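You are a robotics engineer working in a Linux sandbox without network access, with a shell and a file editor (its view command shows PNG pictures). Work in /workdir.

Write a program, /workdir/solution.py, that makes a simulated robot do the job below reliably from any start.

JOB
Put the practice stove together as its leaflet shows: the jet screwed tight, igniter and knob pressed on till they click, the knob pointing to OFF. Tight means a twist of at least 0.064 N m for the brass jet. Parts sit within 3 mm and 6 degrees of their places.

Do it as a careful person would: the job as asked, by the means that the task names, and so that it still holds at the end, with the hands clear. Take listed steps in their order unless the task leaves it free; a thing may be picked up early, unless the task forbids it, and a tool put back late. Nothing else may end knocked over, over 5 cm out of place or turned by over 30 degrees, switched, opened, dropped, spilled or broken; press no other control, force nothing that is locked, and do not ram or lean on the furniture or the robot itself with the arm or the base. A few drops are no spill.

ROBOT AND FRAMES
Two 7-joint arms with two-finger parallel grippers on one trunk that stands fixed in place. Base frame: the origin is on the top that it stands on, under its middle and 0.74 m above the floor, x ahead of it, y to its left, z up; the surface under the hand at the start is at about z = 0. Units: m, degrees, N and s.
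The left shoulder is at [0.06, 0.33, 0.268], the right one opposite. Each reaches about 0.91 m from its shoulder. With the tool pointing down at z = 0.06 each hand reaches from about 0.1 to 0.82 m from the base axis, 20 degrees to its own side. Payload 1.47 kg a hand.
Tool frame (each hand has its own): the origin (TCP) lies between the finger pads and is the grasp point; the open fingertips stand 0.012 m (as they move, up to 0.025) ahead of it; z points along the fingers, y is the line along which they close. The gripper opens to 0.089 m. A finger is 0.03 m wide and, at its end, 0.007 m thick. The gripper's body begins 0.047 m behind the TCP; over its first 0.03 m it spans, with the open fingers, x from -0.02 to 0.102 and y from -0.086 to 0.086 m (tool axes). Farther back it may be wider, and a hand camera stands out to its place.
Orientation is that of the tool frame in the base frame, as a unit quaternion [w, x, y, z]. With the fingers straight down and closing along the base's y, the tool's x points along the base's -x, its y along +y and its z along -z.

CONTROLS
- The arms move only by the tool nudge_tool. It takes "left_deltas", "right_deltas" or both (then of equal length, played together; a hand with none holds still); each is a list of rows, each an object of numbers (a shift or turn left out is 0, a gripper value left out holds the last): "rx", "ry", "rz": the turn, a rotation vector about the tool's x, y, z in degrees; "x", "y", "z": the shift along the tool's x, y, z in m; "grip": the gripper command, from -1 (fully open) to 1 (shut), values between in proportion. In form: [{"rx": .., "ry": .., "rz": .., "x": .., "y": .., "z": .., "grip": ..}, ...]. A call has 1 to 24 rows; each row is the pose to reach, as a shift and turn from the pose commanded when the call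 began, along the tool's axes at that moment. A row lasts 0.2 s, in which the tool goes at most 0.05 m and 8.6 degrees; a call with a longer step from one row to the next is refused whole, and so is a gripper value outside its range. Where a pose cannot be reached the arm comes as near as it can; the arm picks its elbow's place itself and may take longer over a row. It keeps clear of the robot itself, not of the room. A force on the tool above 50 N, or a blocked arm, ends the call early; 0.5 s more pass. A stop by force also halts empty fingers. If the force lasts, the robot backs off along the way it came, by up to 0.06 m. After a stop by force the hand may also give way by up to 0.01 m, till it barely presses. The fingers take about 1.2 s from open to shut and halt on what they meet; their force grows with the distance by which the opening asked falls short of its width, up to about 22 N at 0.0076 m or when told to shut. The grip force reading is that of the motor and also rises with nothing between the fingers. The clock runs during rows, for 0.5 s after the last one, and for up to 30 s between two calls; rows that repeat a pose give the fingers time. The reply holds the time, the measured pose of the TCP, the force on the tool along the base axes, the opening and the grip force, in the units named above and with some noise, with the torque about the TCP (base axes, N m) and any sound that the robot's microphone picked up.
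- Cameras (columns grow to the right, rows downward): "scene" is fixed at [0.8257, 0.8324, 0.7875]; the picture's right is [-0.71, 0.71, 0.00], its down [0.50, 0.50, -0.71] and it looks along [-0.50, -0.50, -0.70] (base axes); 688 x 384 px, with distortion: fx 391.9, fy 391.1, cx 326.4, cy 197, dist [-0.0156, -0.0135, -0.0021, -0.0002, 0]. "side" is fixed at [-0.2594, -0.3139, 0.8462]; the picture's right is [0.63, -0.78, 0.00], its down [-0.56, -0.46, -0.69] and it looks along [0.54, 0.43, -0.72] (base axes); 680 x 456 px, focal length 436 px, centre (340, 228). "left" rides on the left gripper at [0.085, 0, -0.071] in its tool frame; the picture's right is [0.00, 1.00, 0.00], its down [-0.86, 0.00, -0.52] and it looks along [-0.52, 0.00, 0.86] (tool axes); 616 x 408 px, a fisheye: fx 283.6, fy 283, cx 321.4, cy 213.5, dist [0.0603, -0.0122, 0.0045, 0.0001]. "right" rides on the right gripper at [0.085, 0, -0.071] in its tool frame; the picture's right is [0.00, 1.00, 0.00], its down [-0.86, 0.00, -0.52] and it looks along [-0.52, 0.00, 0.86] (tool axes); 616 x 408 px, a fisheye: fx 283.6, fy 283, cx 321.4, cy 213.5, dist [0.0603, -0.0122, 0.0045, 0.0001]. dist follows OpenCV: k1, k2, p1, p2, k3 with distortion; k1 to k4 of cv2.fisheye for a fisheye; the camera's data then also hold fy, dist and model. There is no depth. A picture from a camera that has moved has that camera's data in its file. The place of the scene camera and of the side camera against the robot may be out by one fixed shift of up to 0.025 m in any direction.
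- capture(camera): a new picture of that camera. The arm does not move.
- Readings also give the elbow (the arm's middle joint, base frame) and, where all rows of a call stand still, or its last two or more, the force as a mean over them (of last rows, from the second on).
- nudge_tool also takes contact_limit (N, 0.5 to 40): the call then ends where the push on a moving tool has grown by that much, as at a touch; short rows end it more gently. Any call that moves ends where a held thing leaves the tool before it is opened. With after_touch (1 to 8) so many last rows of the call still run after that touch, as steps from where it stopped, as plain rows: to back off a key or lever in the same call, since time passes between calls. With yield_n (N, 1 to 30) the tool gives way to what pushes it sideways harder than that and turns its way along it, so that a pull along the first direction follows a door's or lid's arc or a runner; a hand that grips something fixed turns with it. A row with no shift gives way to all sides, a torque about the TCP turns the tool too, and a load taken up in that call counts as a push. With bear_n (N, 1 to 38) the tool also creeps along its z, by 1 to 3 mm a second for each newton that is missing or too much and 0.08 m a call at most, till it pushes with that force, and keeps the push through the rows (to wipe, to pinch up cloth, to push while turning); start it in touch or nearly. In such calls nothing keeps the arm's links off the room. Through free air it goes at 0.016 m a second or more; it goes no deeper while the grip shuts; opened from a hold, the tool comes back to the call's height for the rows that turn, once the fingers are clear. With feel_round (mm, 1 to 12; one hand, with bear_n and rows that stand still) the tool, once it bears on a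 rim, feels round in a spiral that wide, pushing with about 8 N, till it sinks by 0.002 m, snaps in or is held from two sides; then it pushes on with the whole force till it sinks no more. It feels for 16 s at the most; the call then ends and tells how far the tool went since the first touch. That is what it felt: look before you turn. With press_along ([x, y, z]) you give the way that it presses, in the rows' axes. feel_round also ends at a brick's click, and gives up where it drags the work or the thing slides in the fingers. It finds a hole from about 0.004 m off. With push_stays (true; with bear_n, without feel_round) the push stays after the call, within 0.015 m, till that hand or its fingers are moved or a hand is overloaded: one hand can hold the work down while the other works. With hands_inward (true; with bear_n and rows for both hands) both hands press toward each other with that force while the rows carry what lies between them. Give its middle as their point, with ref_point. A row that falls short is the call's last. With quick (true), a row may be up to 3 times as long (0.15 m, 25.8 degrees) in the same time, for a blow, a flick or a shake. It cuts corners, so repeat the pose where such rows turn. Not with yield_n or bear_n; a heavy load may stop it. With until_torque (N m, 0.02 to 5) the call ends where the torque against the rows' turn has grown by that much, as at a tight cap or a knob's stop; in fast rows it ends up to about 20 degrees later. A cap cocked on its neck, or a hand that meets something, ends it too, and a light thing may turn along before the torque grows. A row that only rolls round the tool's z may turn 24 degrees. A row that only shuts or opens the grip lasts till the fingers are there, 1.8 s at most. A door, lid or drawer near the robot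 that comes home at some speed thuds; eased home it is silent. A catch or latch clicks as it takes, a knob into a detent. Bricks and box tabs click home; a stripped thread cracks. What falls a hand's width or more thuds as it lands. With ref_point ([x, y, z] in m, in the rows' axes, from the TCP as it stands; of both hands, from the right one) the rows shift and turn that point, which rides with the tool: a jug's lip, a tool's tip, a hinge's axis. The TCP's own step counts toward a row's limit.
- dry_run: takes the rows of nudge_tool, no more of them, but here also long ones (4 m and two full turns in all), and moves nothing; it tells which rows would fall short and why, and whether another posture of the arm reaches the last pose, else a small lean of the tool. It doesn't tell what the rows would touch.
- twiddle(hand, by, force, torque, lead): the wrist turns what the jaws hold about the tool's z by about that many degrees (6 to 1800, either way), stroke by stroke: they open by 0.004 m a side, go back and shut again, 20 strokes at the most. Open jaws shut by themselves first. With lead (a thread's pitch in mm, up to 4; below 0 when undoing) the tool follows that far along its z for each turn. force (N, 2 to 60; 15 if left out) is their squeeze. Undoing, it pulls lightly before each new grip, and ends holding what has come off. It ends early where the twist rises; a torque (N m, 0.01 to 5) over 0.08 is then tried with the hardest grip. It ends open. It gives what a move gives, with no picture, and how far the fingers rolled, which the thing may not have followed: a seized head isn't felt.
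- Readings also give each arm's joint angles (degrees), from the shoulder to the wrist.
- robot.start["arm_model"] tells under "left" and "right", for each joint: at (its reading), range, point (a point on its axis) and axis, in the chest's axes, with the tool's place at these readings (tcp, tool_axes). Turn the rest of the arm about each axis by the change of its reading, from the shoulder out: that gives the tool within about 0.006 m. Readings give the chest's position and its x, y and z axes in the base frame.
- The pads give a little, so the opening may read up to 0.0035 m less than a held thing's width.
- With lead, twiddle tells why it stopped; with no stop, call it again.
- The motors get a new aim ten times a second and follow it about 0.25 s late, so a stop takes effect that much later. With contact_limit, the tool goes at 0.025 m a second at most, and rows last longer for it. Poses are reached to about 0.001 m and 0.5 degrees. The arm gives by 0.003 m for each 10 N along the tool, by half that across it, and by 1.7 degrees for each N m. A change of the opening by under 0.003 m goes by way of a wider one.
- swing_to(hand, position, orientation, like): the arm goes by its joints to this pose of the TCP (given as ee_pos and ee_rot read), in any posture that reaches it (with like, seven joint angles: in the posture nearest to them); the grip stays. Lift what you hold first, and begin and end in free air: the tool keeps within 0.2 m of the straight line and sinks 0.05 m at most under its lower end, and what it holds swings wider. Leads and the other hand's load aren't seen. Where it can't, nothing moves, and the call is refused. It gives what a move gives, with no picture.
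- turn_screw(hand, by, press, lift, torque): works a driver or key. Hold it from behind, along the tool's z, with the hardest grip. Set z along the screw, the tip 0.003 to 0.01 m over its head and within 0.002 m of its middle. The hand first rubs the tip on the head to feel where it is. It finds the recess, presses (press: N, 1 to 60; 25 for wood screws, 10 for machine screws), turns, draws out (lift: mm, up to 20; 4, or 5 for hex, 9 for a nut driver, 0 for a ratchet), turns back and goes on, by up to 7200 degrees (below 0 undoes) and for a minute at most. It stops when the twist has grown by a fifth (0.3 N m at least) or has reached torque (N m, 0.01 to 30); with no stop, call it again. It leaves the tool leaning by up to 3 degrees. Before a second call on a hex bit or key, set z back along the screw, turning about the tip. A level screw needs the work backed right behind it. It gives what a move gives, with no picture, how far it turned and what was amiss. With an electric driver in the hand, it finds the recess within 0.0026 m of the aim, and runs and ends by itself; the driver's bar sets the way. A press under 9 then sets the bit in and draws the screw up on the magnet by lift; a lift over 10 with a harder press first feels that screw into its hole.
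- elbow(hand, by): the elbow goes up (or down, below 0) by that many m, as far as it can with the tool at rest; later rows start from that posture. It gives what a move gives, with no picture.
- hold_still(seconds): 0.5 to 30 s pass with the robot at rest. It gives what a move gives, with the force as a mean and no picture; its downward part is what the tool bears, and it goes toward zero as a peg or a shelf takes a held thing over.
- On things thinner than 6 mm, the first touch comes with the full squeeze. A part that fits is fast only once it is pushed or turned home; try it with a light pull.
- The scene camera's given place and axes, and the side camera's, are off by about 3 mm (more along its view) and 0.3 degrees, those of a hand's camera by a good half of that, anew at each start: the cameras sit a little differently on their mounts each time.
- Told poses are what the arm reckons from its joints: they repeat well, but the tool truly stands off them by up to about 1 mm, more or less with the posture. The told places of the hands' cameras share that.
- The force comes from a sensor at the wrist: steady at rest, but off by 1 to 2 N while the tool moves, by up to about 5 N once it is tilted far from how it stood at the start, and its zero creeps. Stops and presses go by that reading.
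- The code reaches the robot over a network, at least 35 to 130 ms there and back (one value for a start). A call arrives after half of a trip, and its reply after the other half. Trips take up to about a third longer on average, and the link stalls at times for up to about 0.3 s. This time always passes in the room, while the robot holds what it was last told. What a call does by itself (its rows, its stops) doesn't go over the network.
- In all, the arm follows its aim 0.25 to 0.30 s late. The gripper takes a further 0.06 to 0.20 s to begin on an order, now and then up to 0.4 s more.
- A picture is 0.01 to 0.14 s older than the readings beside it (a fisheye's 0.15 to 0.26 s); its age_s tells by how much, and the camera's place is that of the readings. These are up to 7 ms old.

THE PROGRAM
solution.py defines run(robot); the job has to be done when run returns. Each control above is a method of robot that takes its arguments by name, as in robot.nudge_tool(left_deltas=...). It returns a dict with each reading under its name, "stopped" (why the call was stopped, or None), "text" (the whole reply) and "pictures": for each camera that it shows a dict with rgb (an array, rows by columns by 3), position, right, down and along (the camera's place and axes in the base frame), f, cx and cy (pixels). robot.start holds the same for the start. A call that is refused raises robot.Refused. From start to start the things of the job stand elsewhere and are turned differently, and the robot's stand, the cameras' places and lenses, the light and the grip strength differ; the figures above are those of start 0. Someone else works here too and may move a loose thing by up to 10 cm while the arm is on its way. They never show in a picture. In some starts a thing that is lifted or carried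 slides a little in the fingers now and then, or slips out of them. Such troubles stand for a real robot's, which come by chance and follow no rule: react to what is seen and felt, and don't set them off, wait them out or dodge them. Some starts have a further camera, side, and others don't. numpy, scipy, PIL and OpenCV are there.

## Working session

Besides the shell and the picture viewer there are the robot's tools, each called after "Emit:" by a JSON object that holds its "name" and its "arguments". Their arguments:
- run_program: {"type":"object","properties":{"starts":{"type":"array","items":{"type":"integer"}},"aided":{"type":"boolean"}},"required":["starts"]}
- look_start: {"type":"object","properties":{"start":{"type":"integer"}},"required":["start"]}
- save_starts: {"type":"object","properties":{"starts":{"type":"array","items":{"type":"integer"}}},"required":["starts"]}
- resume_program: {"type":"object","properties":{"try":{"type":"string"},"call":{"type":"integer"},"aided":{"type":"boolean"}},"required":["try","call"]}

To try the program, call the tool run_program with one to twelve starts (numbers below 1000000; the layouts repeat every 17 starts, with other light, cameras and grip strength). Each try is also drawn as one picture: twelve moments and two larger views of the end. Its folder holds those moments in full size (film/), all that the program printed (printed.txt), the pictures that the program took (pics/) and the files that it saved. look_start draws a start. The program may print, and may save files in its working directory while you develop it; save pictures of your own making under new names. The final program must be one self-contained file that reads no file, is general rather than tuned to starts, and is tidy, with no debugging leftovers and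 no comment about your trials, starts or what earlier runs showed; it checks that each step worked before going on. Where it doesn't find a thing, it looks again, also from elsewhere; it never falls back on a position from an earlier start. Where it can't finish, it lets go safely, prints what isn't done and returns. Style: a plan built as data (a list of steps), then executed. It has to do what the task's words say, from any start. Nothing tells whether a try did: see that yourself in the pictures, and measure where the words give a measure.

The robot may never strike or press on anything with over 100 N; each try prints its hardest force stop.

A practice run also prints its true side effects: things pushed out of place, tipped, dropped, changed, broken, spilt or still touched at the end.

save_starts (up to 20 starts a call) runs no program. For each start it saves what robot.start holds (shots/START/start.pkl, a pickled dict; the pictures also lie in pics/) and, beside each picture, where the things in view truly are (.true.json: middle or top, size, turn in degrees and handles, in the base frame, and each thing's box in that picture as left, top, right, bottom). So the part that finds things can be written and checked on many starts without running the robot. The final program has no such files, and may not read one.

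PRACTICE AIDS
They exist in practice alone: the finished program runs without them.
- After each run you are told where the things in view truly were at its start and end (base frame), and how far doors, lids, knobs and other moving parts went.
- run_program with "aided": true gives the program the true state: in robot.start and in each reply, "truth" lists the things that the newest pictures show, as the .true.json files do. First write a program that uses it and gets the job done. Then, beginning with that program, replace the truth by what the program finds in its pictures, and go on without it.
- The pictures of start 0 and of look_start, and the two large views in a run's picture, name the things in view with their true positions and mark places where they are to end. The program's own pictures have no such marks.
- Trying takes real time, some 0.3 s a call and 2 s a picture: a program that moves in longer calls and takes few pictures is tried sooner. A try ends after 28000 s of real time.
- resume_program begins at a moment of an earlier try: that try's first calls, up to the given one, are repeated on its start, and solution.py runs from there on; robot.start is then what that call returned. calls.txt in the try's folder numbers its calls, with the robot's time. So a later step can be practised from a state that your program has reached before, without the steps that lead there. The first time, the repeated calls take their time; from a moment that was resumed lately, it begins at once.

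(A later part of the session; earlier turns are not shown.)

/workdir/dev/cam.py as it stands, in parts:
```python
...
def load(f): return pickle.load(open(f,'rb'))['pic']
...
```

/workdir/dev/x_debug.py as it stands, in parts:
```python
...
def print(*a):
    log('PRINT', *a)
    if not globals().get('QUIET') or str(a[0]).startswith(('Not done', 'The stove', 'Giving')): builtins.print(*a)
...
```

Emit:
{"name": "run_program", "arguments": {"starts": [92,93,94,95,96,97,98,99]}}

```text
start 92: the program ran to its end; ended at 881 s after 571 calls; force stops 0; side effects: none; picture: runs/036_start92/film.png
truly, at the start (base frame, m): drip ring middle [0.558, 0.414, 0.007], turned -58.0 degrees; burner cup middle [0.362, 0.238, 0.018], turned 96.0 degrees; brass flame ring middle [0.211, 0.452, 0.009], turned 153.0 degrees; flame ring cover middle [0.009, -0.188, 0.006], turned -99.0 degrees; brass crown middle [0.381, -0.416, 0.011], turned 25.0 degrees; crown cap middle [0.225, -0.261, 0.007], turned -8.0 degrees; pan prong middle [0.499, -0.264, 0.044], turned -178.0 degrees; pan prong middle [0.501, -0.314, 0.044], turned -178.0 degrees; pan prong middle [0.502, -0.364, 0.044], turned -178.0 degrees; pan prong middle [0.504, -0.414, 0.044], turned -178.0 degrees; brass jet middle [0.46, 0.123, 0.008], turned 83.0 degrees; spark igniter middle [0.205, 0.275, 0.017], turned -135.0 degrees; stove knob middle [0.261, -0.347, 0.014], turned -134.0 degrees; practice stove middle [0.32, -0.026, 0.047], turned -90.0 degrees; prong holder middle [0.495, -0.339, 0.018], turned -88.0 degrees; stove leaflet middle [0.632, 0.003, 0.133], turned -89.0 degrees
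truly, at the end (base frame, m): drip ring middle [0.321, 0.031, 0.077], turned -89.0 degrees; burner cup middle [0.326, 0.029, 0.088], turned -90.0 degrees; brass flame ring middle [0.32, 0.03, 0.097], turned 34.0 degrees; flame ring cover middle [0.32, 0.03, 0.106], turned 141.0 degrees; brass crown middle [0.32, 0.03, 0.11], turned 116.0 degrees; crown cap middle [0.321, 0.03, 0.122], turned 24.0 degrees; pan prong middle [0.376, 0.087, 0.106], turned 45.0 degrees; pan prong middle [0.263, 0.086, 0.106], turned 135.0 degrees; pan prong middle [0.376, -0.027, 0.106], turned -45.0 degrees; pan prong middle [0.263, -0.027, 0.106], turned -135.0 degrees; spark igniter middle [0.373, 0.03, 0.087], turned -48.0 degrees; stove knob middle [0.32, -0.12, 0.086], turned -90.0 degrees; prong holder middle [0.494, -0.34, 0.018], turned -88.0 degrees
The stove is put together.

start 93: the program ran to its end; ended at 1044 s after 676 calls; force stops 0; side effects: none; picture: runs/036_start93/film.png
truly, at the start (base frame, m): drip ring middle [0.456, 0.404, 0.007], turned -73.0 degrees; burner cup middle [0.261, 0.285, 0.018], turned -9.0 degrees; brass flame ring middle [0.233, 0.485, 0.009], turned 163.0 degrees; flame ring cover middle [0.312, -0.233, 0.006], turned -74.0 degrees; brass crown middle [0.322, -0.44, 0.011], turned 151.0 degrees; crown cap middle [0.201, -0.334, 0.007], turned 107.0 degrees; pan prong middle [0.458, -0.233, 0.044], turned -150.0 degrees; pan prong middle [0.484, -0.276, 0.044], turned -150.0 degrees; pan prong middle [0.509, -0.319, 0.044], turned -150.0 degrees; pan prong middle [0.534, -0.363, 0.044], turned -150.0 degrees; brass jet middle [0.12, -0.015, 0.008], turned 95.0 degrees; spark igniter middle [0.122, 0.103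, 0.017], turned 69.0 degrees; stove knob middle [0.098, -0.196, 0.014], turned 56.0 degrees; stove leaflet middle [0.554, 0.051, 0.133], turned -90.0 degrees; prong holder middle [0.491, -0.301, 0.018], turned -60.0 degrees; practice stove middle [0.27, 0.024, 0.047], turned -90.0 degrees
truly, at the end (base frame, m): drip ring middle [0.27, 0.081, 0.077], turned -134.0 degrees; burner cup middle [0.277, 0.08, 0.088], turned -90.0 degrees; brass flame ring middle [0.269, 0.079, 0.097], turned 44.0 degrees; flame ring cover middle [0.269, 0.08, 0.106], turned -11.0 degrees; brass crown middle [0.269, 0.08, 0.11], turned -179.0 degrees; crown cap middle [0.27, 0.08, 0.122], turned 108.0 degrees; pan prong middle [0.326, 0.137, 0.106], turned 45.0 degrees; pan prong middle [0.214, 0.137, 0.106], turned 135.0 degrees; pan prong middle [0.213, 0.023, 0.106], turned -135.0 degrees; pan prong middle [0.327, 0.023, 0.106], turned -45.0 degrees; brass jet middle [0.27, 0.08, 0.078], turned 120.0 degrees; spark igniter middle [0.323, 0.08, 0.087], turned 39.0 degrees; stove knob middle [0.27, -0.07, 0.086], turned -90.0 degrees; prong holder middle [0.49, -0.302, 0.018], turned -60.0 degrees
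The stove is put together.

start 94: the program ran to its end; ended at 1041 s after 658 calls; force stops 0; side effects: none; picture: runs/036_start94/film.png
truly, at the start (base frame, m): drip ring middle [0.464, 0.519, 0.007], turned -164.0 degrees; burner cup middle [0.276, 0.36, 0.018], turned -14.0 degrees; brass flame ring middle [0.165, 0.484, 0.009], turned 2.0 degrees; flame ring cover middle [0.076, -0.134, 0.006], turned 0.0 degrees; brass crown middle [0.379, -0.17, 0.011], turned -141.0 degrees; crown cap middle [0.302, -0.283, 0.007], turned 114.0 degrees; pan prong middle [0.523, -0.172, 0.044], turned 176.0 degrees; pan prong middle [0.52, -0.222, 0.044], turned 176.0 degrees; pan prong middle [0.517, -0.272, 0.044], turned 176.0 degrees; pan prong middle [0.513, -0.322, 0.044], turned 176.0 degrees; brass jet middle [0.133, 0.198, 0.008], turned -57.0 degrees; spark igniter middle [0.308, 0.273, 0.017], turned 143.0 degrees; stove knob middle [0.175, -0.18, 0.014], turned 9.0 degrees; practice stove middle [0.32, 0.074, 0.047], turned -90.0 degrees; stove leaflet middle [0.614, 0.107, 0.133], turned -86.0 degrees; prong holder middle [0.512, -0.246, 0.018], turned -94.0 degrees
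truly, at the end (base frame, m): drip ring middle [0.32, 0.13, 0.077], turned -165.0 degrees; burner cup middle [0.328, 0.13, 0.088], turned -90.0 degrees; brass flame ring middle [0.321, 0.13, 0.097], turned 33.0 degrees; flame ring cover middle [0.321, 0.13, 0.106], turned 61.0 degrees; brass crown middle [0.321, 0.13, 0.11], turned -111.0 degrees; crown cap middle [0.32, 0.131, 0.122], turned 85.0 degrees; pan prong middle [0.377, 0.187, 0.106], turned 45.0 degrees; pan prong middle [0.263, 0.187, 0.107], turned 135.0 degrees; pan prong middle [0.377, 0.073, 0.107], turned -45.0 degrees; pan prong middle [0.263, 0.073, 0.106], turned -135.0 degrees; brass jet middle [0.32, 0.13, 0.078], turned -62.0 degrees; spark igniter middle [0.373, 0.13, 0.087], turned 145.0 degrees; stove knob middle [0.32, -0.02, 0.086], turned -90.0 degrees; prong holder middle [0.511, -0.246, 0.018], turned -94.0 degrees
flame ring cover: it is not where it was
The stove is put together.

start 95: the program ran to its end; ended at 863 s after 536 calls; force stops 0; side effects: none; picture: runs/036_start95/film.png
truly, at the start (base frame, m): drip ring middle [0.543, 0.405, 0.007], turned 154.0 degrees; burner cup middle [0.262, 0.228, 0.018], turned -127.0 degrees; brass flame ring middle [0.233, 0.45, 0.009], turned -126.0 degrees; flame ring cover middle [0.353, -0.406, 0.006], turned -147.0 degrees; brass crown middle [0.564, -0.506, 0.011], turned -1.0 degrees; crown cap middle [0.151, -0.039, 0.007], turned 114.0 degrees; pan prong middle [0.52, -0.281, 0.044], turned 180.0 degrees; pan prong middle [0.52, -0.331, 0.044], turned 180.0 degrees; pan prong middle [0.52, -0.381, 0.044], turned 180.0 degrees; pan prong middle [0.519, -0.431, 0.044], turned 180.0 degrees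; brass jet middle [0.353, 0.333, 0.008], turned -153.0 degrees; spark igniter middle [0.426, 0.18, 0.017], turned 46.0 degrees; stove knob middle [0.41, -0.26, 0.014], turned -175.0 degrees; stove leaflet middle [0.602, -0.017, 0.133], turned -83.0 degrees; prong holder middle [0.513, -0.356, 0.018], turned -90.0 degrees; practice stove middle [0.32, -0.025, 0.047], turned -90.0 degrees
truly, at the end (base frame, m): drip ring middle [0.32, 0.029, 0.077], turned 93.0 degrees; burner cup middle [0.327, 0.03, 0.088], turned -90.0 degrees; brass flame ring middle [0.319, 0.03, 0.097], turned 113.0 degrees; flame ring cover middle [0.319, 0.031, 0.106], turned -87.0 degrees; brass crown middle [0.32, 0.03, 0.11], turned 119.0 degrees; crown cap middle [0.32, 0.03, 0.122], turned 112.0 degrees; pan prong middle [0.377, 0.087, 0.106], turned 45.0 degrees; pan prong middle [0.263, 0.087, 0.107], turned 135.0 degrees; pan prong middle [0.377, -0.026, 0.106], turned -45.0 degrees; pan prong middle [0.263, -0.027, 0.106], turned -135.0 degrees; brass jet middle [0.32, 0.03, 0.078], turned 120.0 degrees; spark igniter middle [0.373, 0.03, 0.087], turned 16.0 degrees; stove knob middle [0.32, -0.12, 0.086], turned -90.0 degrees; prong holder middle [0.513, -0.356, 0.018], turned -90.0 degrees
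The stove is put together.

start 96: the program ran to its end; ended at 1028 s after 640 calls; force stops 0; side effects: none; picture: runs/036_start96/film.png
truly, at the start (base frame, m): drip ring middle [0.577, 0.613, 0.007], turned 92.0 degrees; burner cup middle [0.062, 0.504, 0.018], turned 107.0 degrees; brass flame ring middle [0.337, 0.481, 0.009], turned 82.0 degrees; flame ring cover middle [0.253, -0.068, 0.006], turned 13.0 degrees; brass crown middle [0.459, -0.303, 0.011], turned -64.0 degrees; crown cap middle [0.144, -0.142, 0.007], turned 148.0 degrees; pan prong middle [0.529, -0.072, 0.044], turned 168.0 degrees; pan prong middle [0.518, -0.121, 0.044], turned 168.0 degrees; pan prong middle [0.507, -0.17, 0.044], turned 168.0 degrees; pan prong middle [0.496, -0.219, 0.044], turned 168.0 degrees; brass jet middle [0.129, 0.152, 0.008], turned -3.0 degrees; spark igniter middle [0.415, 0.372, 0.017], turned -141.0 degrees; stove knob middle [0.109, 0.039, 0.014], turned 70.0 degrees; practice stove middle [0.32, 0.174, 0.047], turned -90.0 degrees; stove leaflet middle [0.588, 0.227, 0.133], turned -90.0 degrees; prong holder middle [0.506, -0.144, 0.018], turned -102.0 degrees
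truly, at the end (base frame, m): drip ring middle [0.321, 0.23, 0.077], turned 90.0 degrees; burner cup middle [0.327, 0.23, 0.088], turned -90.0 degrees; brass flame ring middle [0.321, 0.23, 0.097], turned -35.0 degrees; flame ring cover middle [0.322, 0.23, 0.106], turned 13.0 degrees; brass crown middle [0.321, 0.23, 0.11], turned -34.0 degrees; crown cap middle [0.32, 0.231, 0.122], turned -122.0 degrees; pan prong middle [0.377, 0.286, 0.106], turned 45.0 degrees; pan prong middle [0.376, 0.173, 0.106], turned -45.0 degrees; pan prong middle [0.263, 0.287, 0.106], turned 135.0 degrees; pan prong middle [0.264, 0.173, 0.106], turned -135.0 degrees; spark igniter middle [0.373, 0.23, 0.087], turned -173.0 degrees; stove knob middle [0.32, 0.08, 0.086], turned -90.0 degrees; practice stove middle [0.32, 0.174, 0.047], turned -90.0 degrees; stove leaflet middle [0.588, 0.227, 0.133], turned -90.0 degrees
The stove is put together.

start 97: the program ran to its end; ended at 885 s after 543 calls; force stops 0; side effects: none; picture: runs/036_start97/film.png
truly, at the start (base frame, m): drip ring middle [0.573, 0.375, 0.007], turned 96.0 degrees; burner cup middle [0.31, 0.272, 0.018], turned 171.0 degrees; brass flame ring middle [0.333, 0.412, 0.009], turned 5.0 degrees; flame ring cover middle [0.362, -0.276, 0.006], turned -74.0 degrees; brass crown middle [0.129, -0.137, 0.011], turned 38.0 degrees; crown cap middle [0.189, -0.253, 0.007], turned 173.0 degrees; pan prong middle [0.536, -0.27, 0.044], turned -158.0 degrees; pan prong middle [0.555, -0.316, 0.044], turned -158.0 degrees; pan prong middle [0.574, -0.363, 0.044], turned -158.0 degrees; pan prong middle [0.592, -0.409, 0.044], turned -158.0 degrees; brass jet middle [0.197, 0.201,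 0.008], turned 65.0 degrees; spark igniter middle [0.497, 0.128, 0.017], turned 61.0 degrees; stove knob middle [0.271, -0.407, 0.014], turned 73.0 degrees; practice stove middle [0.32, -0.025, 0.047], turned -90.0 degrees; prong holder middle [0.558, -0.342, 0.018], turned -68.0 degrees; stove leaflet middle [0.636, 0.027, 0.133], turned -90.0 degrees
truly, at the end (base frame, m): drip ring middle [0.32, 0.031, 0.077], turned 65.0 degrees; burner cup middle [0.326, 0.029, 0.088], turned -90.0 degrees; brass flame ring middle [0.319, 0.03, 0.097], turned -53.0 degrees; flame ring cover middle [0.32, 0.03, 0.106], turned 16.0 degrees; brass crown middle [0.32, 0.029, 0.11], turned 69.0 degrees; crown cap middle [0.32, 0.029, 0.122], turned 83.0 degrees; pan prong middle [0.377, 0.086, 0.106], turned 45.0 degrees; pan prong middle [0.263, 0.087, 0.106], turned 135.0 degrees; pan prong middle [0.263, -0.027, 0.106], turned -135.0 degrees; pan prong middle [0.377, -0.027, 0.106], turned -45.0 degrees; spark igniter middle [0.373, 0.03, 0.087], turned 31.0 degrees; stove knob middle [0.32, -0.12, 0.086], turned -90.0 degrees; prong holder middle [0.557, -0.343, 0.018], turned -68.0 degrees
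The stove is put together.

start 98: the program ran to its end; ended at 3083 s after 1625 calls; force stops 0; side effects: none; picture: runs/036_start98/film.png
truly, at the start (base frame, m): drip ring middle [0.533, 0.459, 0.007], turned -14.0 degrees; burner cup middle [0.327, 0.336, 0.018], turned 13.0 degrees; brass flame ring middle [0.284, 0.503, 0.009], turned 92.0 degrees; flame ring cover middle [0.35, -0.19, 0.006], turned -85.0 degrees; brass crown middle [0.116, -0.076, 0.011], turned -72.0 degrees; crown cap middle [0.225, -0.346, 0.007], turned -176.0 degrees; pan prong middle [0.498, -0.171, 0.044], turned -178.0 degrees; pan prong middle [0.5, -0.221, 0.044], turned -178.0 degrees; pan prong middle [0.502, -0.271, 0.044], turned -178.0 degrees; pan prong middle [0.505, -0.321, 0.044], turned -178.0 degrees; brass jet middle [0.233, 0.41, 0.008], turned 130.0 degrees; spark igniter middle [0.148, 0.392, 0.017], turned -140.0 degrees; stove knob middle [0.068, -0.159, 0.014], turned 71.0 degrees; stove leaflet middle [0.622, 0.095, 0.133], turned -92.0 degrees; practice stove middle [0.32, 0.074, 0.047], turned -90.0 degrees; prong holder middle [0.495, -0.246, 0.018], turned -88.0 degrees
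truly, at the end (base frame, m): drip ring middle [0.32, 0.13, 0.077], turned -13.0 degrees; burner cup middle [0.329, 0.13, 0.088], turned -90.0 degrees; brass flame ring middle [0.322, 0.131, 0.097], turned 2.0 degrees; flame ring cover middle [0.323, 0.132, 0.106], turned -19.0 degrees; brass crown middle [0.321, 0.13, 0.11], turned -41.0 degrees; crown cap middle [0.32, 0.129, 0.122], turned -176.0 degrees; pan prong middle [0.377, 0.186, 0.106], turned 45.0 degrees; pan prong middle [0.263, 0.187, 0.107], turned 135.0 degrees; pan prong middle [0.377, 0.073, 0.106], turned -45.0 degrees; pan prong middle [0.264, 0.073, 0.106], turned -135.0 degrees; brass jet middle [0.32, 0.13, 0.078], turned 61.0 degrees; spark igniter middle [0.373, 0.13, 0.087], turned -107.0 degrees; stove knob middle [0.32, -0.02, 0.086], turned -89.0 degrees; prong holder middle [0.494, -0.246, 0.018], turned -88.0 degrees
flame ring cover: it is not where it was
flame ring cover: it slipped out of the fingers
crown: it slipped out of the fingers
crown: it is not where it was
crown: the fingers did not get down to it
crown: it is not where it was
crown: the fingers did not get down to it
crown: the fingers did not get down to it
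crown: it is not where it was
crown: the fingers did not get down to it
crown: it is not where it was
crown: it is not where it was
crown: the fingers did not get down to it
crown: the fingers did not get down to it
crown: the fingers did not get down to it
crown: it is not where it was
crown: the fingers did not get down to it
crown: neither hand can get at it as it seems to lie
crown: it is not where it was
crown: the fingers did not get down to it
The stove is put together.

start 99: the program ran to its end; ended at 1015 s after 606 calls; force stops 0; side effects: none; picture: runs/036_start99/film.png
truly, at the start (base frame, m): drip ring middle [0.576, 0.38, 0.007], turned -74.0 degrees; burner cup middle [0.287, 0.283, 0.018], turned -45.0 degrees; brass flame ring middle [0.166, 0.469, 0.009], turned -118.0 degrees; flame ring cover middle [0.342, -0.277, 0.006], turned 62.0 degrees; brass crown middle [0.497, -0.124, 0.011], turned -116.0 degrees; crown cap middle [0.192, -0.293, 0.007], turned 90.0 degrees; pan prong middle [0.518, -0.258, 0.044], turned -176.0 degrees; pan prong middle [0.521, -0.308, 0.044], turned -176.0 degrees; pan prong middle [0.524, -0.358, 0.044], turned -176.0 degrees; pan prong middle [0.528, -0.407, 0.044], turned -176.0 degrees; brass jet middle [0.462, 0.142, 0.008], turned 146.0 degrees; spark igniter middle [0.478, -0.06, 0.017], turned -67.0 degrees; stove knob middle [0.138, 0.028, 0.014], turned -141.0 degrees; practice stove middle [0.32, -0.026, 0.047], turned -90.0 degrees; stove leaflet middle [0.64, 0.017, 0.133], turned -90.0 degrees; prong holder middle [0.516, -0.333, 0.018], turned -86.0 degrees
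truly, at the end (base frame, m): drip ring middle [0.32, 0.03, 0.077], turned -106.0 degrees; burner cup middle [0.327, 0.031, 0.088], turned -90.0 degrees; brass flame ring middle [0.319, 0.031, 0.097], turned -118.0 degrees; flame ring cover middle [0.319, 0.03, 0.106], turned 153.0 degrees; brass crown middle [0.32, 0.03, 0.11], turned -116.0 degrees; crown cap middle [0.32, 0.03, 0.122], turned 90.0 degrees; pan prong middle [0.377, 0.087, 0.106], turned 45.0 degrees; pan prong middle [0.264, 0.087, 0.106], turned 135.0 degrees; pan prong middle [0.376, -0.027, 0.106], turned -45.0 degrees; pan prong middle [0.263, -0.027, 0.106], turned -135.0 degrees; spark igniter middle [0.373, 0.03, 0.087], turned -65.0 degrees; stove knob middle [0.32, -0.12, 0.086], turned -90.0 degrees; prong holder middle [0.516, -0.334, 0.018], turned -86.0 degrees
drip ring: it is not where it was
The stove is put together.
```

View /workdir/runs/036_start98/film.png

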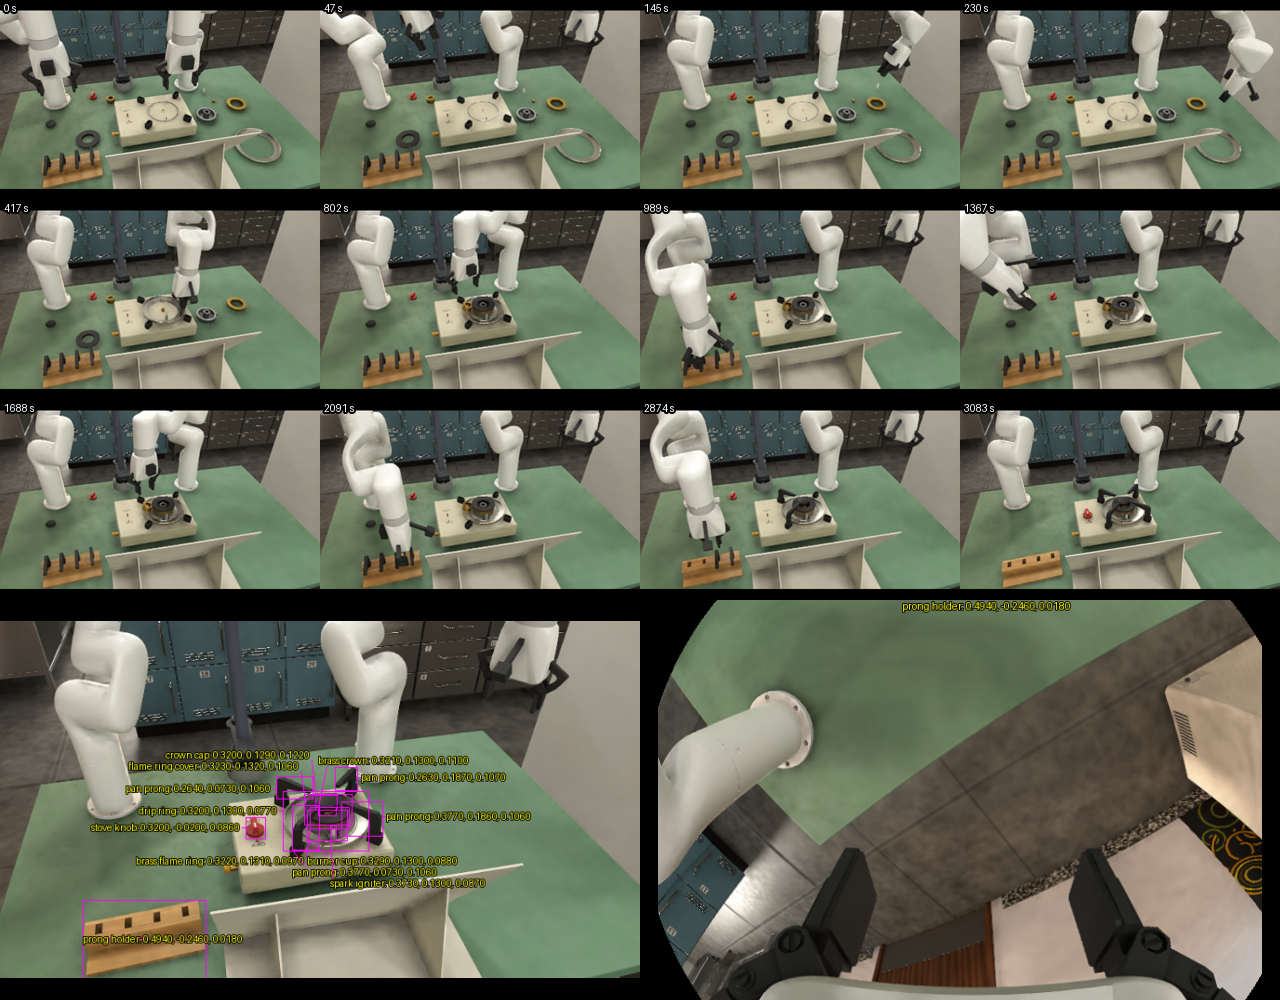

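```bash
cd /workdir; ls runs/036_start98; ls runs/036_start98/pics/*.png | wc -l; python3 - <<'E'
import json,glob,numpy as np
calls=[l.split() for l in open('/workdir/runs/036_start98/calls.txt') if 'capture' in l]
F=sorted(glob.glob('/workdir/runs/036_start98/pics/*.json'))
print(len(F),len(calls))
off=len(F)-len(calls)
for k,f in enumerate(F):
    if k<off+48: continue
    d=json.load(open(f)); p=np.array(d['position']); a=np.array(d['along'])
    print(f.split('/')[-1][:-5], calls[k-off][:2], (p*1000).round().astype(int), 'aim@0',((p-a*p[2]/a[2])[:2]*1000).round().astype(int), 'aim@100',((p-a*(p[2]-.1)/a[2])[:2]*1000).round().astype(int))
E
```

```text
calls.txt
film
film.png
pics
printed.txt
solution.py
330
330 326
1108_right ['272', '497.8'] [ 586 -358  259] aim@0 [ 486 -239] aim@100 [ 524 -285]
1111_right ['275', '501.9'] [ 557 -189  259] aim@0 [ 503 -337] aim@100 [ 524 -280]
1115_right ['280', '509.1'] [ 507 -105  175] aim@0 [ 498 -210] aim@100 [ 503 -150]
1118_right ['284', '515.5'] [ 399 -194  175] aim@0 [ 505 -204] aim@100 [ 444 -199]
1122_right ['289', '521.1'] [ 579 -261  175] aim@0 [ 492 -200] aim@100 [ 542 -235]
1127_left ['297', '530.2'] [203 519 419] aim@0 [201 520] aim@100 [201 520]
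1130_left ['307', '545.5'] [502 419 459] aim@0 [503 420] aim@100 [503 419]
1134_left ['310', '549.7'] [462 120 459] aim@0 [460 120] aim@100 [460 120]
1138_left ['317', '564.3'] [201 100 419] aim@0 [201  99] aim@100 [201 100]
1144_right ['321', '571.3'] [ 201 -518  421] aim@0 [ 201 -520] aim@100 [ 201 -520]
1147_right ['326', '578.0'] [ 502 -418  461] aim@0 [ 499 -419] aim@100 [ 500 -419]
1151_right ['329', '584.4'] [ 462 -118  461] aim@0 [ 461 -121] aim@100 [ 461 -120]
1155_right ['332', '588.2'] [201 -98 421] aim@0 [ 200 -100] aim@100 [ 200 -100]
115_left ['335', '596.3'] [125 675 178] aim@0 [153 571] aim@100 [137 630]
1162_left ['338', '600.0'] [353  -9 244] aim@0 [268 110] aim@100 [303  62]
1165_left ['341', '606.0'] [359 147 244] aim@0 [265  33] aim@100 [304  80]
1168_left ['351', '628.6'] [202  38 244] aim@0 [341  88] aim@100 [284  67]
1179_left ['363', '647.0'] [247  52 234] aim@0 [315  58] aim@100 [286  56]
1196_right ['366', '651.1'] [231  39 215] aim@0 [345  81] aim@100 [292  61]
119_left ['369', '657.2'] [ 56 555 178] aim@0 [160 583] aim@100 [101 567]
1203_right ['378', '678.7'] [375 119 217] aim@0 [275  26] aim@100 [321  69]
1220_left ['383', '684.0'] [340 173 149] aim@0 [269  -6] aim@100 [317 114]
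122_left ['389', '691.0'] [245 555 178] aim@0 [141 583] aim@100 [200 567]
1230_left ['399', '704.6'] [357 147 251] aim@0 [265  25] aim@100 [302  73]
1234_left ['402', '708.8'] [206  29 251] aim@0 [346  88] aim@100 [290  65]
1237_left ['406', '716.4'] [336 -24 250] aim@0 [276 116] aim@100 [300  60]
1247_left ['411', '723.8'] [249  54 235] aim@0 [314  57] aim@100 [286  56]
1257_left ['416', '729.3'] [222   3 251] aim@0 [337 102] aim@100 [291  63]
1260_left ['425', '741.2'] [378  12 251] aim@0 [253  97] aim@100 [303  63]
1263_left ['428', '745.3'] [304 167 251] aim@0 [293  15] aim@100 [298  76]
1272_right ['431', '751.5'] [370 156 183] aim@0 [237 -17] aim@100 [310  78]
1281_left ['441', '771.5'] [330 -25 251] aim@0 [279 118] aim@100 [299  61]
1285_left ['450', '785.7'] [360 144 251] aim@0 [263  27] aim@100 [302  73]
1288_left ['453', '790.1'] [204  34 251] aim@0 [347  86] aim@100 [290  65]
1295_right ['456', '796.2'] [514 -60 196] aim@0 [ 446 -158] aim@100 [ 481 -108]
1298_right ['463', '811.6'] [ 363 -108  195] aim@0 [ 475 -148] aim@100 [ 418 -127]
129_left ['466', '816.3'] [236 582 102] aim@0 [174 581] aim@100 [235 582]
1301_right ['469', '822.5'] [ 521 -217  195] aim@0 [ 445 -127] aim@100 [ 484 -173]
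1304_right ['472', '829.9'] [ 551 -348  186] aim@0 [ 503 -247] aim@100 [ 529 -302]
1307_right ['475', '834.0'] [ 565 -178  186] aim@0 [ 502 -270] aim@100 [ 536 -221]
1311_right ['478', '839.2'] [ 410 -251  187] aim@0 [ 521 -261] aim@100 [ 461 -255]
1317_left ['485', '853.3'] [ 21 601 340] aim@0 [ 19 600] aim@100 [ 20 600]
1321_left ['489', '859.1'] [329 620 340] aim@0 [330 621] aim@100 [330 620]
1324_left ['492', '862.8'] [579 499 419] aim@0 [579 501] aim@100 [579 500]
1328_left ['496', '867.7'] [350 300 339] aim@0 [349 301] aim@100 [350 301]
1332_left ['500', '871.6'] [419   0 420] aim@0 [420   0] aim@100 [420   0]
1335_left ['503', '874.7'] [138  50 339] aim@0 [141  51] aim@100 [140  51]
1342_right ['510', '884.6'] [  22 -599  341] aim@0 [  22 -600] aim@100 [  22 -600]
1346_right ['514', '888.8'] [ 329 -618  340] aim@0 [ 329 -619] aim@100 [ 329 -619]
1349_right ['517', '891.7'] [ 580 -498  421] aim@0 [ 579 -499] aim@100 [ 579 -499]
1353_right ['521', '896.7'] [ 350 -299  341] aim@0 [ 351 -300] aim@100 [ 351 -300]
1357_right ['525', '901.5'] [420   0 420] aim@0 [421   0] aim@100 [421   0]
135_left ['528', '905.1'] [236 582 163] aim@0 [139 581] aim@100 [198 582]
1360_right ['534', '942.5'] [139 -51 340] aim@0 [140 -52] aim@100 [140 -52]
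1367_left ['537', '946.6'] [352 -11 246] aim@0 [268 110] aim@100 [302  61]
1370_left ['540', '952.7'] [360 146 246] aim@0 [264  31] aim@100 [303  78]
1373_left ['546', '965.9'] [203  36 246] aim@0 [343  87] aim@100 [286  66]
1379_right ['549', '970.1'] [495 -42 190] aim@0 [ 456 -150] aim@100 [477 -93]
1382_right ['552', '976.4'] [ 367 -101  190] aim@0 [ 475 -140] aim@100 [ 418 -119]
1385_right ['555', '984.1'] [ 524 -210  190] aim@0 [ 451 -123] aim@100 [ 489 -169]
1389_right ['558', '989.5'] [ 569 -328  185] aim@0 [ 497 -243] aim@100 [ 536 -289]
1392_right ['561', '994.0'] [ 563 -171  185] aim@0 [ 499 -263] aim@100 [ 533 -213]
1396_right ['564', '1026.9'] [ 407 -244  185] aim@0 [ 518 -253] aim@100 [ 458 -248]
1403_right ['567', '1033.4'] [219  98 212] aim@0 [330  45] aim@100 [278  70]
1416_left ['570', '1037.3'] [251  18 196] aim@0 [306  73] aim@100 [278  45]
1421_left ['573', '1045.3'] [249  19 255] aim@0 [324  92] aim@100 [294  63]
1424_left ['577', '1050.3'] [247  88 255] aim@0 [379 166] aim@100 [327 135]
1434_left ['581', '1057.7'] [244  87 259] aim@0 [380 164] aim@100 [327 135]
1437_left ['584', '1065.5'] [383  69 259] aim@0 [272 179] aim@100 [315 137]
1443_left ['587', '1070.5'] [ 298 -386  158] aim@0 [ 216 -338] aim@100 [ 268 -369]
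1448_left ['590', '1075.0'] [ 299 -387  100] aim@0 [ 248 -358] aim@100 [ 299 -387]
1453_left ['595', '1112.5'] [ 298 -387  158] aim@0 [ 215 -339] aim@100 [ 267 -370]
1462_left ['598', '1116.9'] [394  89 256] aim@0 [259 165] aim@100 [312 136]
146_left ['601', '1123.0'] [446  88 219] aim@0 [332 154] aim@100 [384 124]
1472_left ['607', '1135.5'] [393  88 271] aim@0 [251 169] aim@100 [303 139]
1475_left ['619', '1155.8'] [341 217 267] aim@0 [302  59] aim@100 [317 118]
1481_right ['629', '1172.0'] [ 569 -317  208] aim@0 [ 436 -324] aim@100 [ 500 -321]
1485_right ['632', '1176.3'] [ 570 -319  147] aim@0 [ 475 -323] aim@100 [ 540 -320]
1490_right ['635', '1182.4'] [ 569 -318  208] aim@0 [ 437 -325] aim@100 [ 501 -322]
1498_right ['641', '1195.7'] [307 118 273] aim@0 [190  -1] aim@100 [233  42]
1509_right ['648', '1212.2'] [316 127 269] aim@0 [203  11] aim@100 [245  54]
1512_right ['659', '1238.3'] [178 108 268] aim@0 [318  28] aim@100 [266  58]
1517_right ['669', '1254.3'] [ 567 -268  207] aim@0 [ 434 -274] aim@100 [ 498 -271]
1522_right ['672', '1259.3'] [ 568 -267  148] aim@0 [ 473 -273] aim@100 [ 537 -269]
1527_right ['675', '1265.6'] [ 567 -269  208] aim@0 [ 435 -274] aim@100 [ 499 -272]
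1532_right ['682', '1280.6'] [334 116 272] aim@0 [451  -1] aim@100 [408  42]
1542_right ['685', '1285.6'] [324 126 269] aim@0 [439  10] aim@100 [396  53]
1545_right ['688', '1291.8'] [386 -25 269] aim@0 [387 138] aim@100 [387  77]
1550_right ['692', '1299.8'] [ 564 -218  208] aim@0 [ 431 -224] aim@100 [ 495 -221]
1555_right ['695', '1304.0'] [ 564 -218  148] aim@0 [ 471 -223] aim@100 [ 534 -220]
1560_right ['699', '1309.6'] [ 566 -218  207] aim@0 [ 432 -224] aim@100 [ 497 -221]
1569_right ['705', '1322.2'] [307 143 274] aim@0 [191 259] aim@100 [234 217]
1579_right ['709', '1326.6'] [317 134 269] aim@0 [202 249] aim@100 [245 206]
1583_right ['712', '1329.5'] [277 282 269] aim@0 [235 124] aim@100 [251 183]
1591_left ['716', '1334.3'] [ 393 -175  210] aim@0 [ 513 -170] aim@100 [ 456 -172]
1595_left ['720', '1339.8'] [ 392 -175  151] aim@0 [ 478 -171] aim@100 [ 421 -174]
1600_left ['723', '1342.9'] [ 391 -175  211] aim@0 [ 511 -170] aim@100 [ 454 -172]
1607_left ['730', '1352.9'] [454 264 271] aim@0 [339 148] aim@100 [381 191]
1617_left ['734', '1358.7'] [449 258 268] aim@0 [335 144] aim@100 [378 187]
1621_left ['737', '1361.8'] [310 241 268] aim@0 [450 160] aim@100 [398 190]
1624_left ['741', '1365.9'] [324 260 268] aim@0 [439 144] aim@100 [396 187]
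1628_left ['745', '1370.0'] [408 112 267] aim@0 [368 267] aim@100 [383 209]
162_left ['748', '1372.9'] [321 459 137] aim@0 [197 387] aim@100 [287 440]
1631_left ['754', '1412.5'] [471 219 267] aim@0 [315 178] aim@100 [374 193]
1643_right ['757', '1417.1'] [145 -93 178] aim@0 [  63 -163] aim@100 [ 109 -124]
1647_right ['760', '1423.2'] [ -30 -176  178] aim@0 [  77 -156] aim@100 [  17 -167]
1651_right ['766', '1437.2'] [ 133 -234  178] aim@0 [  64 -153] aim@100 [ 103 -199]
1658_right ['769', '1441.9'] [ 149 -186  109] aim@0 [  87 -165] aim@100 [ 144 -185]
1663_right ['772', '1448.1'] [ 149 -186  170] aim@0 [  53 -154] aim@100 [ 110 -172]
1676_right ['775', '1454.9'] [236 -20 230] aim@0 [374 -19] aim@100 [314 -20]
168_left ['778', '1459.1'] [316 465  77] aim@0 [249 421] aim@100 [336 478]
1693_right ['781', '1463.5'] [232   2 228] aim@0 [366 -33] aim@100 [308 -17]
1696_right ['784', '1496.6'] [381 -82 228] aim@0 [282  14] aim@100 [326 -28]
173_left ['787', '1503.1'] [311 472 138] aim@0 [197 384] aim@100 [280 448]
179_left ['790', '1507.0'] [415 659 121] aim@0 [306 596] aim@100 [396 648]
191_left ['796', '1520.2'] [398 678 166] aim@0 [327 606] aim@100 [369 649]
194_left ['799', '1524.5'] [261 679 166] aim@0 [333 607] aim@100 [290 650]
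197_left ['802', '1530.6'] [354 517 166] aim@0 [329 614] aim@100 [344 556]
204_left ['808', '1545.1'] [330 525  99] aim@0 [330 585] aim@100 [330 525]
209_left ['811', '1549.8'] [331 525 159] aim@0 [330 620] aim@100 [331 560]
218_left ['814', '1556.0'] [247  88 212] aim@0 [358 153] aim@100 [306 123]
238_left ['820', '1596.0'] [619 547 161] aim@0 [522 547] aim@100 [582 547]
242_left ['823', '1600.4'] [618 548 101] aim@0 [557 547] aim@100 [617 547]
248_left ['826', '1606.5'] [618 548 161] aim@0 [521 548] aim@100 [581 548]
257_left ['832', '1623.5'] [404 218 240] aim@0 [261 218] aim@100 [321 218]
269_left ['844', '1651.1'] [405 106 222] aim@0 [276 144] aim@100 [334 127]
273_left ['854', '1667.0'] [300 217 222] aim@0 [332  86] aim@100 [317 145]
276_left ['857', '1671.9'] [286 427 194] aim@0 [342 323] aim@100 [313 376]
279_left ['860', '1678.1'] [281 240 194] aim@0 [342 340] aim@100 [310 289]
282_left ['871', '1701.1'] [428 276 194] aim@0 [328 336] aim@100 [380 305]
289_left ['881', '1714.9'] [352 412 114] aim@0 [333 345] aim@100 [350 404]
294_left ['884', '1721.1'] [353 412 174] aim@0 [323 312] aim@100 [341 369]
300_left ['887', '1724.9'] [394  89 253] aim@0 [262 164] aim@100 [314 134]
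311_left ['894', '1740.8'] [396  87 232] aim@0 [275 156] aim@100 [328 126]
314_left ['897', '1745.7'] [342 216 231] aim@0 [307  81] aim@100 [322 139]
319_left ['900', '1752.0'] [322 588 165] aim@0 [321 488] aim@100 [322 548]
323_left ['903', '1759.9'] [320 588 104] aim@0 [320 525] aim@100 [320 586]
329_left ['906', '1765.1'] [320 588 164] aim@0 [320 489] aim@100 [320 549]
337_left ['909', '1771.2'] [405  96 245] aim@0 [257  95] aim@100 [317  95]
348_left ['915', '1786.8'] [408 130 246] aim@0 [260 131] aim@100 [320 130]
351_left ['919', '1791.7'] [298 216 246] aim@0 [335  72] aim@100 [320 131]
358_right ['922', '1794.8'] [ 261 -178  162] aim@0 [ 345 -227] aim@100 [ 293 -197]
362_right ['926', '1799.8'] [ 260 -176  102] aim@0 [ 314 -207] aim@100 [ 261 -177]
368_right ['930', '1803.8'] [ 259 -137  180] aim@0 [ 354 -191] aim@100 [ 301 -161]
371_right ['933', '1807.5'] [ 379 -292  180] aim@0 [ 350 -187] aim@100 [ 366 -245]
374_right ['940', '1816.9'] [ 453 -161  179] aim@0 [ 348 -191] aim@100 [ 407 -174]
377_right ['944', '1822.0'] [ 353 -162  181] aim@0 [ 259 -218] aim@100 [ 310 -187]
380_right ['947', '1825.8'] [ 208 -124  182] aim@0 [ 264 -220] aim@100 [ 233 -167]
383_right ['951', '1830.7'] [ 262 -321  181] aim@0 [ 261 -212] aim@100 [ 261 -272]
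394_left ['955', '1836.2'] [ 334 -273  102] aim@0 [ 304 -220] aim@100 [ 333 -272]
407_right ['958', '1839.9'] [ 323 -129  205] aim@0 [ 253 -230] aim@100 [ 287 -181]
410_right ['964', '1876.7'] [ 163 -178  205] aim@0 [ 280 -221] aim@100 [ 223 -200]
413_right ['967', '1880.8'] [ 331 -296  205] aim@0 [ 251 -202] aim@100 [ 290 -248]
422_left ['970', '1886.9'] [ 330 -275  101] aim@0 [ 300 -222] aim@100 [ 329 -275]
428_left ['976', '1900.3'] [ 331 -276  161] aim@0 [ 282 -191] aim@100 [ 312 -244]
434_left ['979', '1905.3'] [404 164 243] aim@0 [258 163] aim@100 [318 164]
444_left ['982', '1911.6'] [408 131 254] aim@0 [256 131] aim@100 [316 131]
447_left ['986', '1919.8'] [297 216 253] aim@0 [338  68] aim@100 [322 126]
451_left ['989', '1923.9'] [ 160 -147  169] aim@0 [108 -59] aim@100 [ 139 -111]
457_left ['993', '1929.6'] [ 158 -149  109] aim@0 [126 -92] aim@100 [ 156 -145]
462_left ['996', '1963.1'] [ 160 -149  169] aim@0 [109 -60] aim@100 [ 139 -113]
471_left ['999', '1970.3'] [374  20 273] aim@0 [237 110] aim@100 [288  77]
474_left ['1002', '1974.1'] [321 168 273] aim@0 [272  11] aim@100 [290  69]
477_left ['1008', '1989.6'] [218   8 273] aim@0 [341 118] aim@100 [296  77]
488_right ['1011', '1993.6'] [371 156 183] aim@0 [239 -16] aim@100 [311  78]
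497_left ['1014', '1999.7'] [330 -24 251] aim@0 [279 118] aim@100 [299  62]
500_left ['1020', '2012.7'] [361 145 250] aim@0 [263  29] aim@100 [302  75]
503_left ['1023', '2016.8'] [204  36 251] aim@0 [347  86] aim@100 [290  66]
511_right ['1026', '2023.0'] [495 -45 188] aim@0 [ 457 -152] aim@100 [477 -95]
514_right ['1029', '2056.5'] [ 368 -104  187] aim@0 [ 475 -142] aim@100 [ 418 -122]
517_right ['1033', '2062.8'] [ 526 -214  187] aim@0 [ 452 -127] aim@100 [ 492 -173]
520_right ['1037', '2070.1'] [ 562 -331  208] aim@0 [ 480 -234] aim@100 [ 520 -281]
523_right ['1040', '2077.4'] [ 555 -173  209] aim@0 [ 483 -276] aim@100 [ 518 -227]
526_right ['1043', '2081.3'] [ 399 -246  209] aim@0 [ 525 -257] aim@100 [ 465 -252]
534_left ['1046', '2085.7'] [ 22 600 339] aim@0 [ 21 600] aim@100 [ 22 600]
538_left ['1049', '2092.6'] [330 620 340] aim@0 [329 619] aim@100 [329 619]
541_left ['1052', '2096.5'] [580 500 419] aim@0 [579 501] aim@100 [579 501]
545_left ['1056', '2103.7'] [350 299 340] aim@0 [351 301] aim@100 [350 300]
549_left ['1061', '2115.9'] [420   0 419] aim@0 [420   0] aim@100 [420   0]
552_left ['1064', '2118.8'] [138  51 339] aim@0 [140  51] aim@100 [140  51]
559_right ['1068', '2123.9'] [  21 -600  341] aim@0 [  21 -599] aim@100 [  21 -599]
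563_right ['1072', '2127.8'] [ 330 -618  341] aim@0 [ 330 -619] aim@100 [ 330 -619]
567_right ['1078', '2135.7'] [ 581 -498  420] aim@0 [ 580 -499] aim@100 [ 580 -499]
571_right ['1081', '2138.5'] [ 350 -298  341] aim@0 [ 351 -300] aim@100 [ 351 -299]
575_right ['1085', '2143.0'] [419   1 421] aim@0 [420  -1] aim@100 [419   0]
578_right ['1089', '2146.9'] [139 -50 340] aim@0 [141 -50] aim@100 [141 -50]
585_left ['1096', '2179.4'] [350 -10 243] aim@0 [266 111] aim@100 [301  61]
588_left ['1099', '2183.6'] [357 148 243] aim@0 [263  35] aim@100 [302  81]
591_left ['1102', '2189.7'] [201  38 243] aim@0 [339  88] aim@100 [282  67]
597_right ['1112', '2213.2'] [517 -51 194] aim@0 [ 450 -147] aim@100 [485 -98]
600_right ['1129', '2244.3'] [367 -99 193] aim@0 [ 477 -138] aim@100 [ 420 -118]
603_right ['1136', '2263.1'] [ 524 -208  193] aim@0 [ 449 -119] aim@100 [ 488 -165]
606_right ['1153', '2300.6'] [ 547 -341  188] aim@0 [ 498 -239] aim@100 [ 524 -294]
610_right ['1163', '2314.8'] [ 562 -172  188] aim@0 [ 497 -266] aim@100 [ 531 -216]
613_right ['1166', '2321.0'] [ 405 -244  188] aim@0 [ 519 -254] aim@100 [ 459 -248]
616_right ['1169', '2324.9'] [285 -71 193] aim@0 [400 -81] aim@100 [340 -76]
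619_right ['1179', '2353.4'] [ 447 -156  192] aim@0 [373 -67] aim@100 [ 411 -113]
622_right ['1189', '2396.2'] [460 -16 192] aim@0 [370 -91] aim@100 [417 -52]
626_right ['1192', '2400.4'] [ 562 -107  186] aim@0 [ 498 -198] aim@100 [ 532 -149]
630_right ['1195', '2404.8'] [ 425 -130  186] aim@0 [ 517 -195] aim@100 [ 467 -160]
634_right ['1204', '2427.7'] [ 547 -278  186] aim@0 [ 500 -177] aim@100 [ 525 -231]
637_right ['1213', '2441.1'] [ 552 -391  212] aim@0 [ 499 -276] aim@100 [ 524 -330]
640_right ['1216', '2445.5'] [ 586 -239  212] aim@0 [ 489 -322] aim@100 [ 535 -283]
643_right ['1219', '2451.6'] [ 417 -268  212] aim@0 [ 538 -313] aim@100 [ 481 -292]
649_left ['1226', '2466.5'] [353 -32 293] aim@0 [290 133] aim@100 [312  77]
652_left ['1229', '2470.7'] [382 137 293] aim@0 [268   0] aim@100 [307  47]
655_left ['1232', '2476.8'] [226  27 293] aim@0 [392  87] aim@100 [335  67]
661_left ['1235', '2484.1'] [247  53 235] aim@0 [315  57] aim@100 [286  55]
673_right ['1238', '2489.5'] [298 184 182] aim@0 [291 -39] aim@100 [295  84]
684_left ['1242', '2495.2'] [354 -12 251] aim@0 [267 111] aim@100 [302  62]
687_left ['1248', '2507.3'] [361 144 251] aim@0 [263  27] aim@100 [302  74]
690_left ['1252', '2512.5'] [203  36 250] aim@0 [346  86] aim@100 [289  66]
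696_left ['1255', '2515.4'] [328  27 234] aim@0 [276  69] aim@100 [298  51]
703_left ['1259', '2520.3'] [330  28 234] aim@0 [277  70] aim@100 [300  52]
715_right ['1263', '2524.5'] [367 162 182] aim@0 [239 -21] aim@100 [309  80]
725_left ['1266', '2528.2'] [354 -12 251] aim@0 [268 112] aim@100 [302  63]
728_left ['1273', '2538.9'] [361 144 251] aim@0 [264  28] aim@100 [303  75]
731_left ['1277', '2544.2'] [204  35 251] aim@0 [347  85] aim@100 [290  65]
738_right ['1280', '2547.1'] [521 -58 186] aim@0 [ 457 -151] aim@100 [ 491 -101]
741_right ['1284', '2551.9'] [ 371 -104  187] aim@0 [ 477 -142] aim@100 [ 420 -121]
744_right ['1288', '2556.8'] [ 528 -214  186] aim@0 [ 455 -128] aim@100 [ 495 -174]
749_right ['1291', '2559.7'] [ 570 -336  185] aim@0 [ 498 -251] aim@100 [ 537 -297]
752_right ['1297', '2597.8'] [ 563 -179  185] aim@0 [ 500 -271] aim@100 [ 534 -222]
756_right ['1300', '2601.9'] [ 408 -252  185] aim@0 [ 520 -262] aim@100 [ 459 -256]
762_left ['1303', '2608.1'] [ 21 601 340] aim@0 [ 20 600] aim@100 [ 21 600]
766_left ['1309', '2621.3'] [331 619 340] aim@0 [330 621] aim@100 [330 620]
769_left ['1312', '2626.0'] [581 499 420] aim@0 [581 498] aim@100 [581 498]
773_left ['1315', '2632.1'] [350 299 339] aim@0 [352 300] aim@100 [351 300]
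777_left ['1319', '2641.4'] [420   1 419] aim@0 [420   1] aim@100 [420   1]
780_left ['1322', '2645.6'] [138  53 339] aim@0 [140  51] aim@100 [140  52]
787_right ['1326', '2651.1'] [  21 -599  341] aim@0 [  21 -600] aim@100 [  21 -600]
791_right ['1333', '2668.0'] [ 330 -618  341] aim@0 [ 331 -621] aim@100 [ 331 -620]
794_right ['1346', '2688.7'] [ 582 -499  421] aim@0 [ 580 -501] aim@100 [ 580 -500]
798_right ['1351', '2694.2'] [ 350 -299  340] aim@0 [ 351 -301] aim@100 [ 350 -300]
803_right ['1354', '2697.2'] [419   1 420] aim@0 [421   0] aim@100 [421   0]
806_right ['1364', '2710.3'] [139 -50 341] aim@0 [140 -51] aim@100 [140 -50]
812_left ['1367', '2714.5'] [329 -26 246] aim@0 [278 114] aim@100 [298  57]
815_left ['1373', '2723.8'] [359 143 246] aim@0 [264  28] aim@100 [303  75]
818_left ['1377', '2730.4'] [202  34 246] aim@0 [342  84] aim@100 [285  64]
824_right ['1382', '2736.4'] [497 -44 190] aim@0 [ 458 -152] aim@100 [478 -95]
828_right ['1391', '2745.8'] [ 370 -102  190] aim@0 [ 477 -142] aim@100 [ 421 -121]
831_right ['1401', '2760.1'] [ 526 -212  190] aim@0 [ 453 -124] aim@100 [ 492 -170]
834_right ['1404', '2764.2'] [ 575 -324  208] aim@0 [ 494 -228] aim@100 [ 533 -274]
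837_right ['1410', '2776.3'] [ 568 -167  208] aim@0 [ 496 -271] aim@100 [ 531 -221]
840_right ['1414', '2782.1'] [ 412 -240  209] aim@0 [ 538 -251] aim@100 [ 478 -246]
843_right ['1419', '2787.6'] [284 -70 190] aim@0 [399 -80] aim@100 [338 -75]
846_right ['1427', '2797.6'] [ 446 -156  190] aim@0 [373 -68] aim@100 [ 411 -114]
849_right ['1438', '2813.6'] [460 -16 190] aim@0 [372 -90] aim@100 [418 -51]
856_left ['1441', '2817.7'] [312   7 232] aim@0 [232 121] aim@100 [267  72]
859_left ['1446', '2825.0'] [319 163 232] aim@0 [230  55] aim@100 [268 102]
862_left ['1451', '2832.1'] [162  54 231] aim@0 [294 101] aim@100 [237  81]
868_right ['1456', '2837.4'] [451  66 266] aim@0 [396 -87] aim@100 [417 -29]
871_right ['1461', '2844.3'] [325   8 267] aim@0 [476 -48] aim@100 [419 -27]
874_right ['1471', '2859.5'] [ 482 -102  266] aim@0 [379  21] aim@100 [418 -26]
880_left ['1474', '2866.0'] [353 -33 296] aim@0 [291 135] aim@100 [312  78]
884_left ['1478', '2874.0'] [382 136 296] aim@0 [268  -1] aim@100 [307  45]
887_left ['1483', '2881.2'] [226  27 296] aim@0 [394  87] aim@100 [337  67]
893_left ['1488', '2886.4'] [247  51 234] aim@0 [317  58] aim@100 [287  55]
905_right ['1497', '2897.4'] [296 183 183] aim@0 [291 -36] aim@100 [294  84]
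915_left ['1507', '2913.1'] [354 -12 251] aim@0 [267 112] aim@100 [302  62]
918_left ['1511', '2918.9'] [360 145 251] aim@0 [263  28] aim@100 [302  74]
921_left ['1519', '2931.4'] [203  34 251] aim@0 [347  86] aim@100 [289  65]
933_left ['1523', '2937.2'] [335 178 147] aim@0 [271  -7] aim@100 [314 119]
943_left ['1528', '2942.7'] [352 150 251] aim@0 [268  24] aim@100 [302  75]
946_left ['1535', '2952.3'] [208  24 251] aim@0 [344  91] aim@100 [290  64]
949_left ['1545', '2965.8'] [341 -21 251] aim@0 [273 115] aim@100 [300  61]
956_right ['1549', '2970.4'] [490 -42 193] aim@0 [ 451 -152] aim@100 [471 -95]
959_right ['1552', '2973.1'] [ 363 -100  193] aim@0 [ 474 -140] aim@100 [ 417 -119]
962_right ['1556', '2979.6'] [ 520 -211  193] aim@0 [ 446 -121] aim@100 [ 484 -167]
965_right ['1559', '2983.4'] [ 489 -428  269] aim@0 [ 422 -283] aim@100 [ 447 -337]
968_right ['1571', '3002.8'] [ 505 -259  269] aim@0 [ 412 -391] aim@100 [ 447 -342]
971_right ['1575', '3010.3'] [ 358 -381  269] aim@0 [ 506 -314] aim@100 [ 451 -339]
978_left ['1579', '3015.6'] [ 22 601 339] aim@0 [ 20 600] aim@100 [ 21 600]
982_left ['1585', '3026.0'] [329 620 340] aim@0 [329 620] aim@100 [329 620]
985_left ['1590', '3031.5'] [580 499 420] aim@0 [579 501] aim@100 [579 501]
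989_left ['1603', '3045.7'] [350 299 339] aim@0 [351 301] aim@100 [351 300]
993_left ['1620', '3070.8'] [419   0 420] aim@0 [420   0] aim@100 [420   0]
996_left ['1623', '3077.0'] [140  51 339] aim@0 [140  49] aim@100 [140  50]
```

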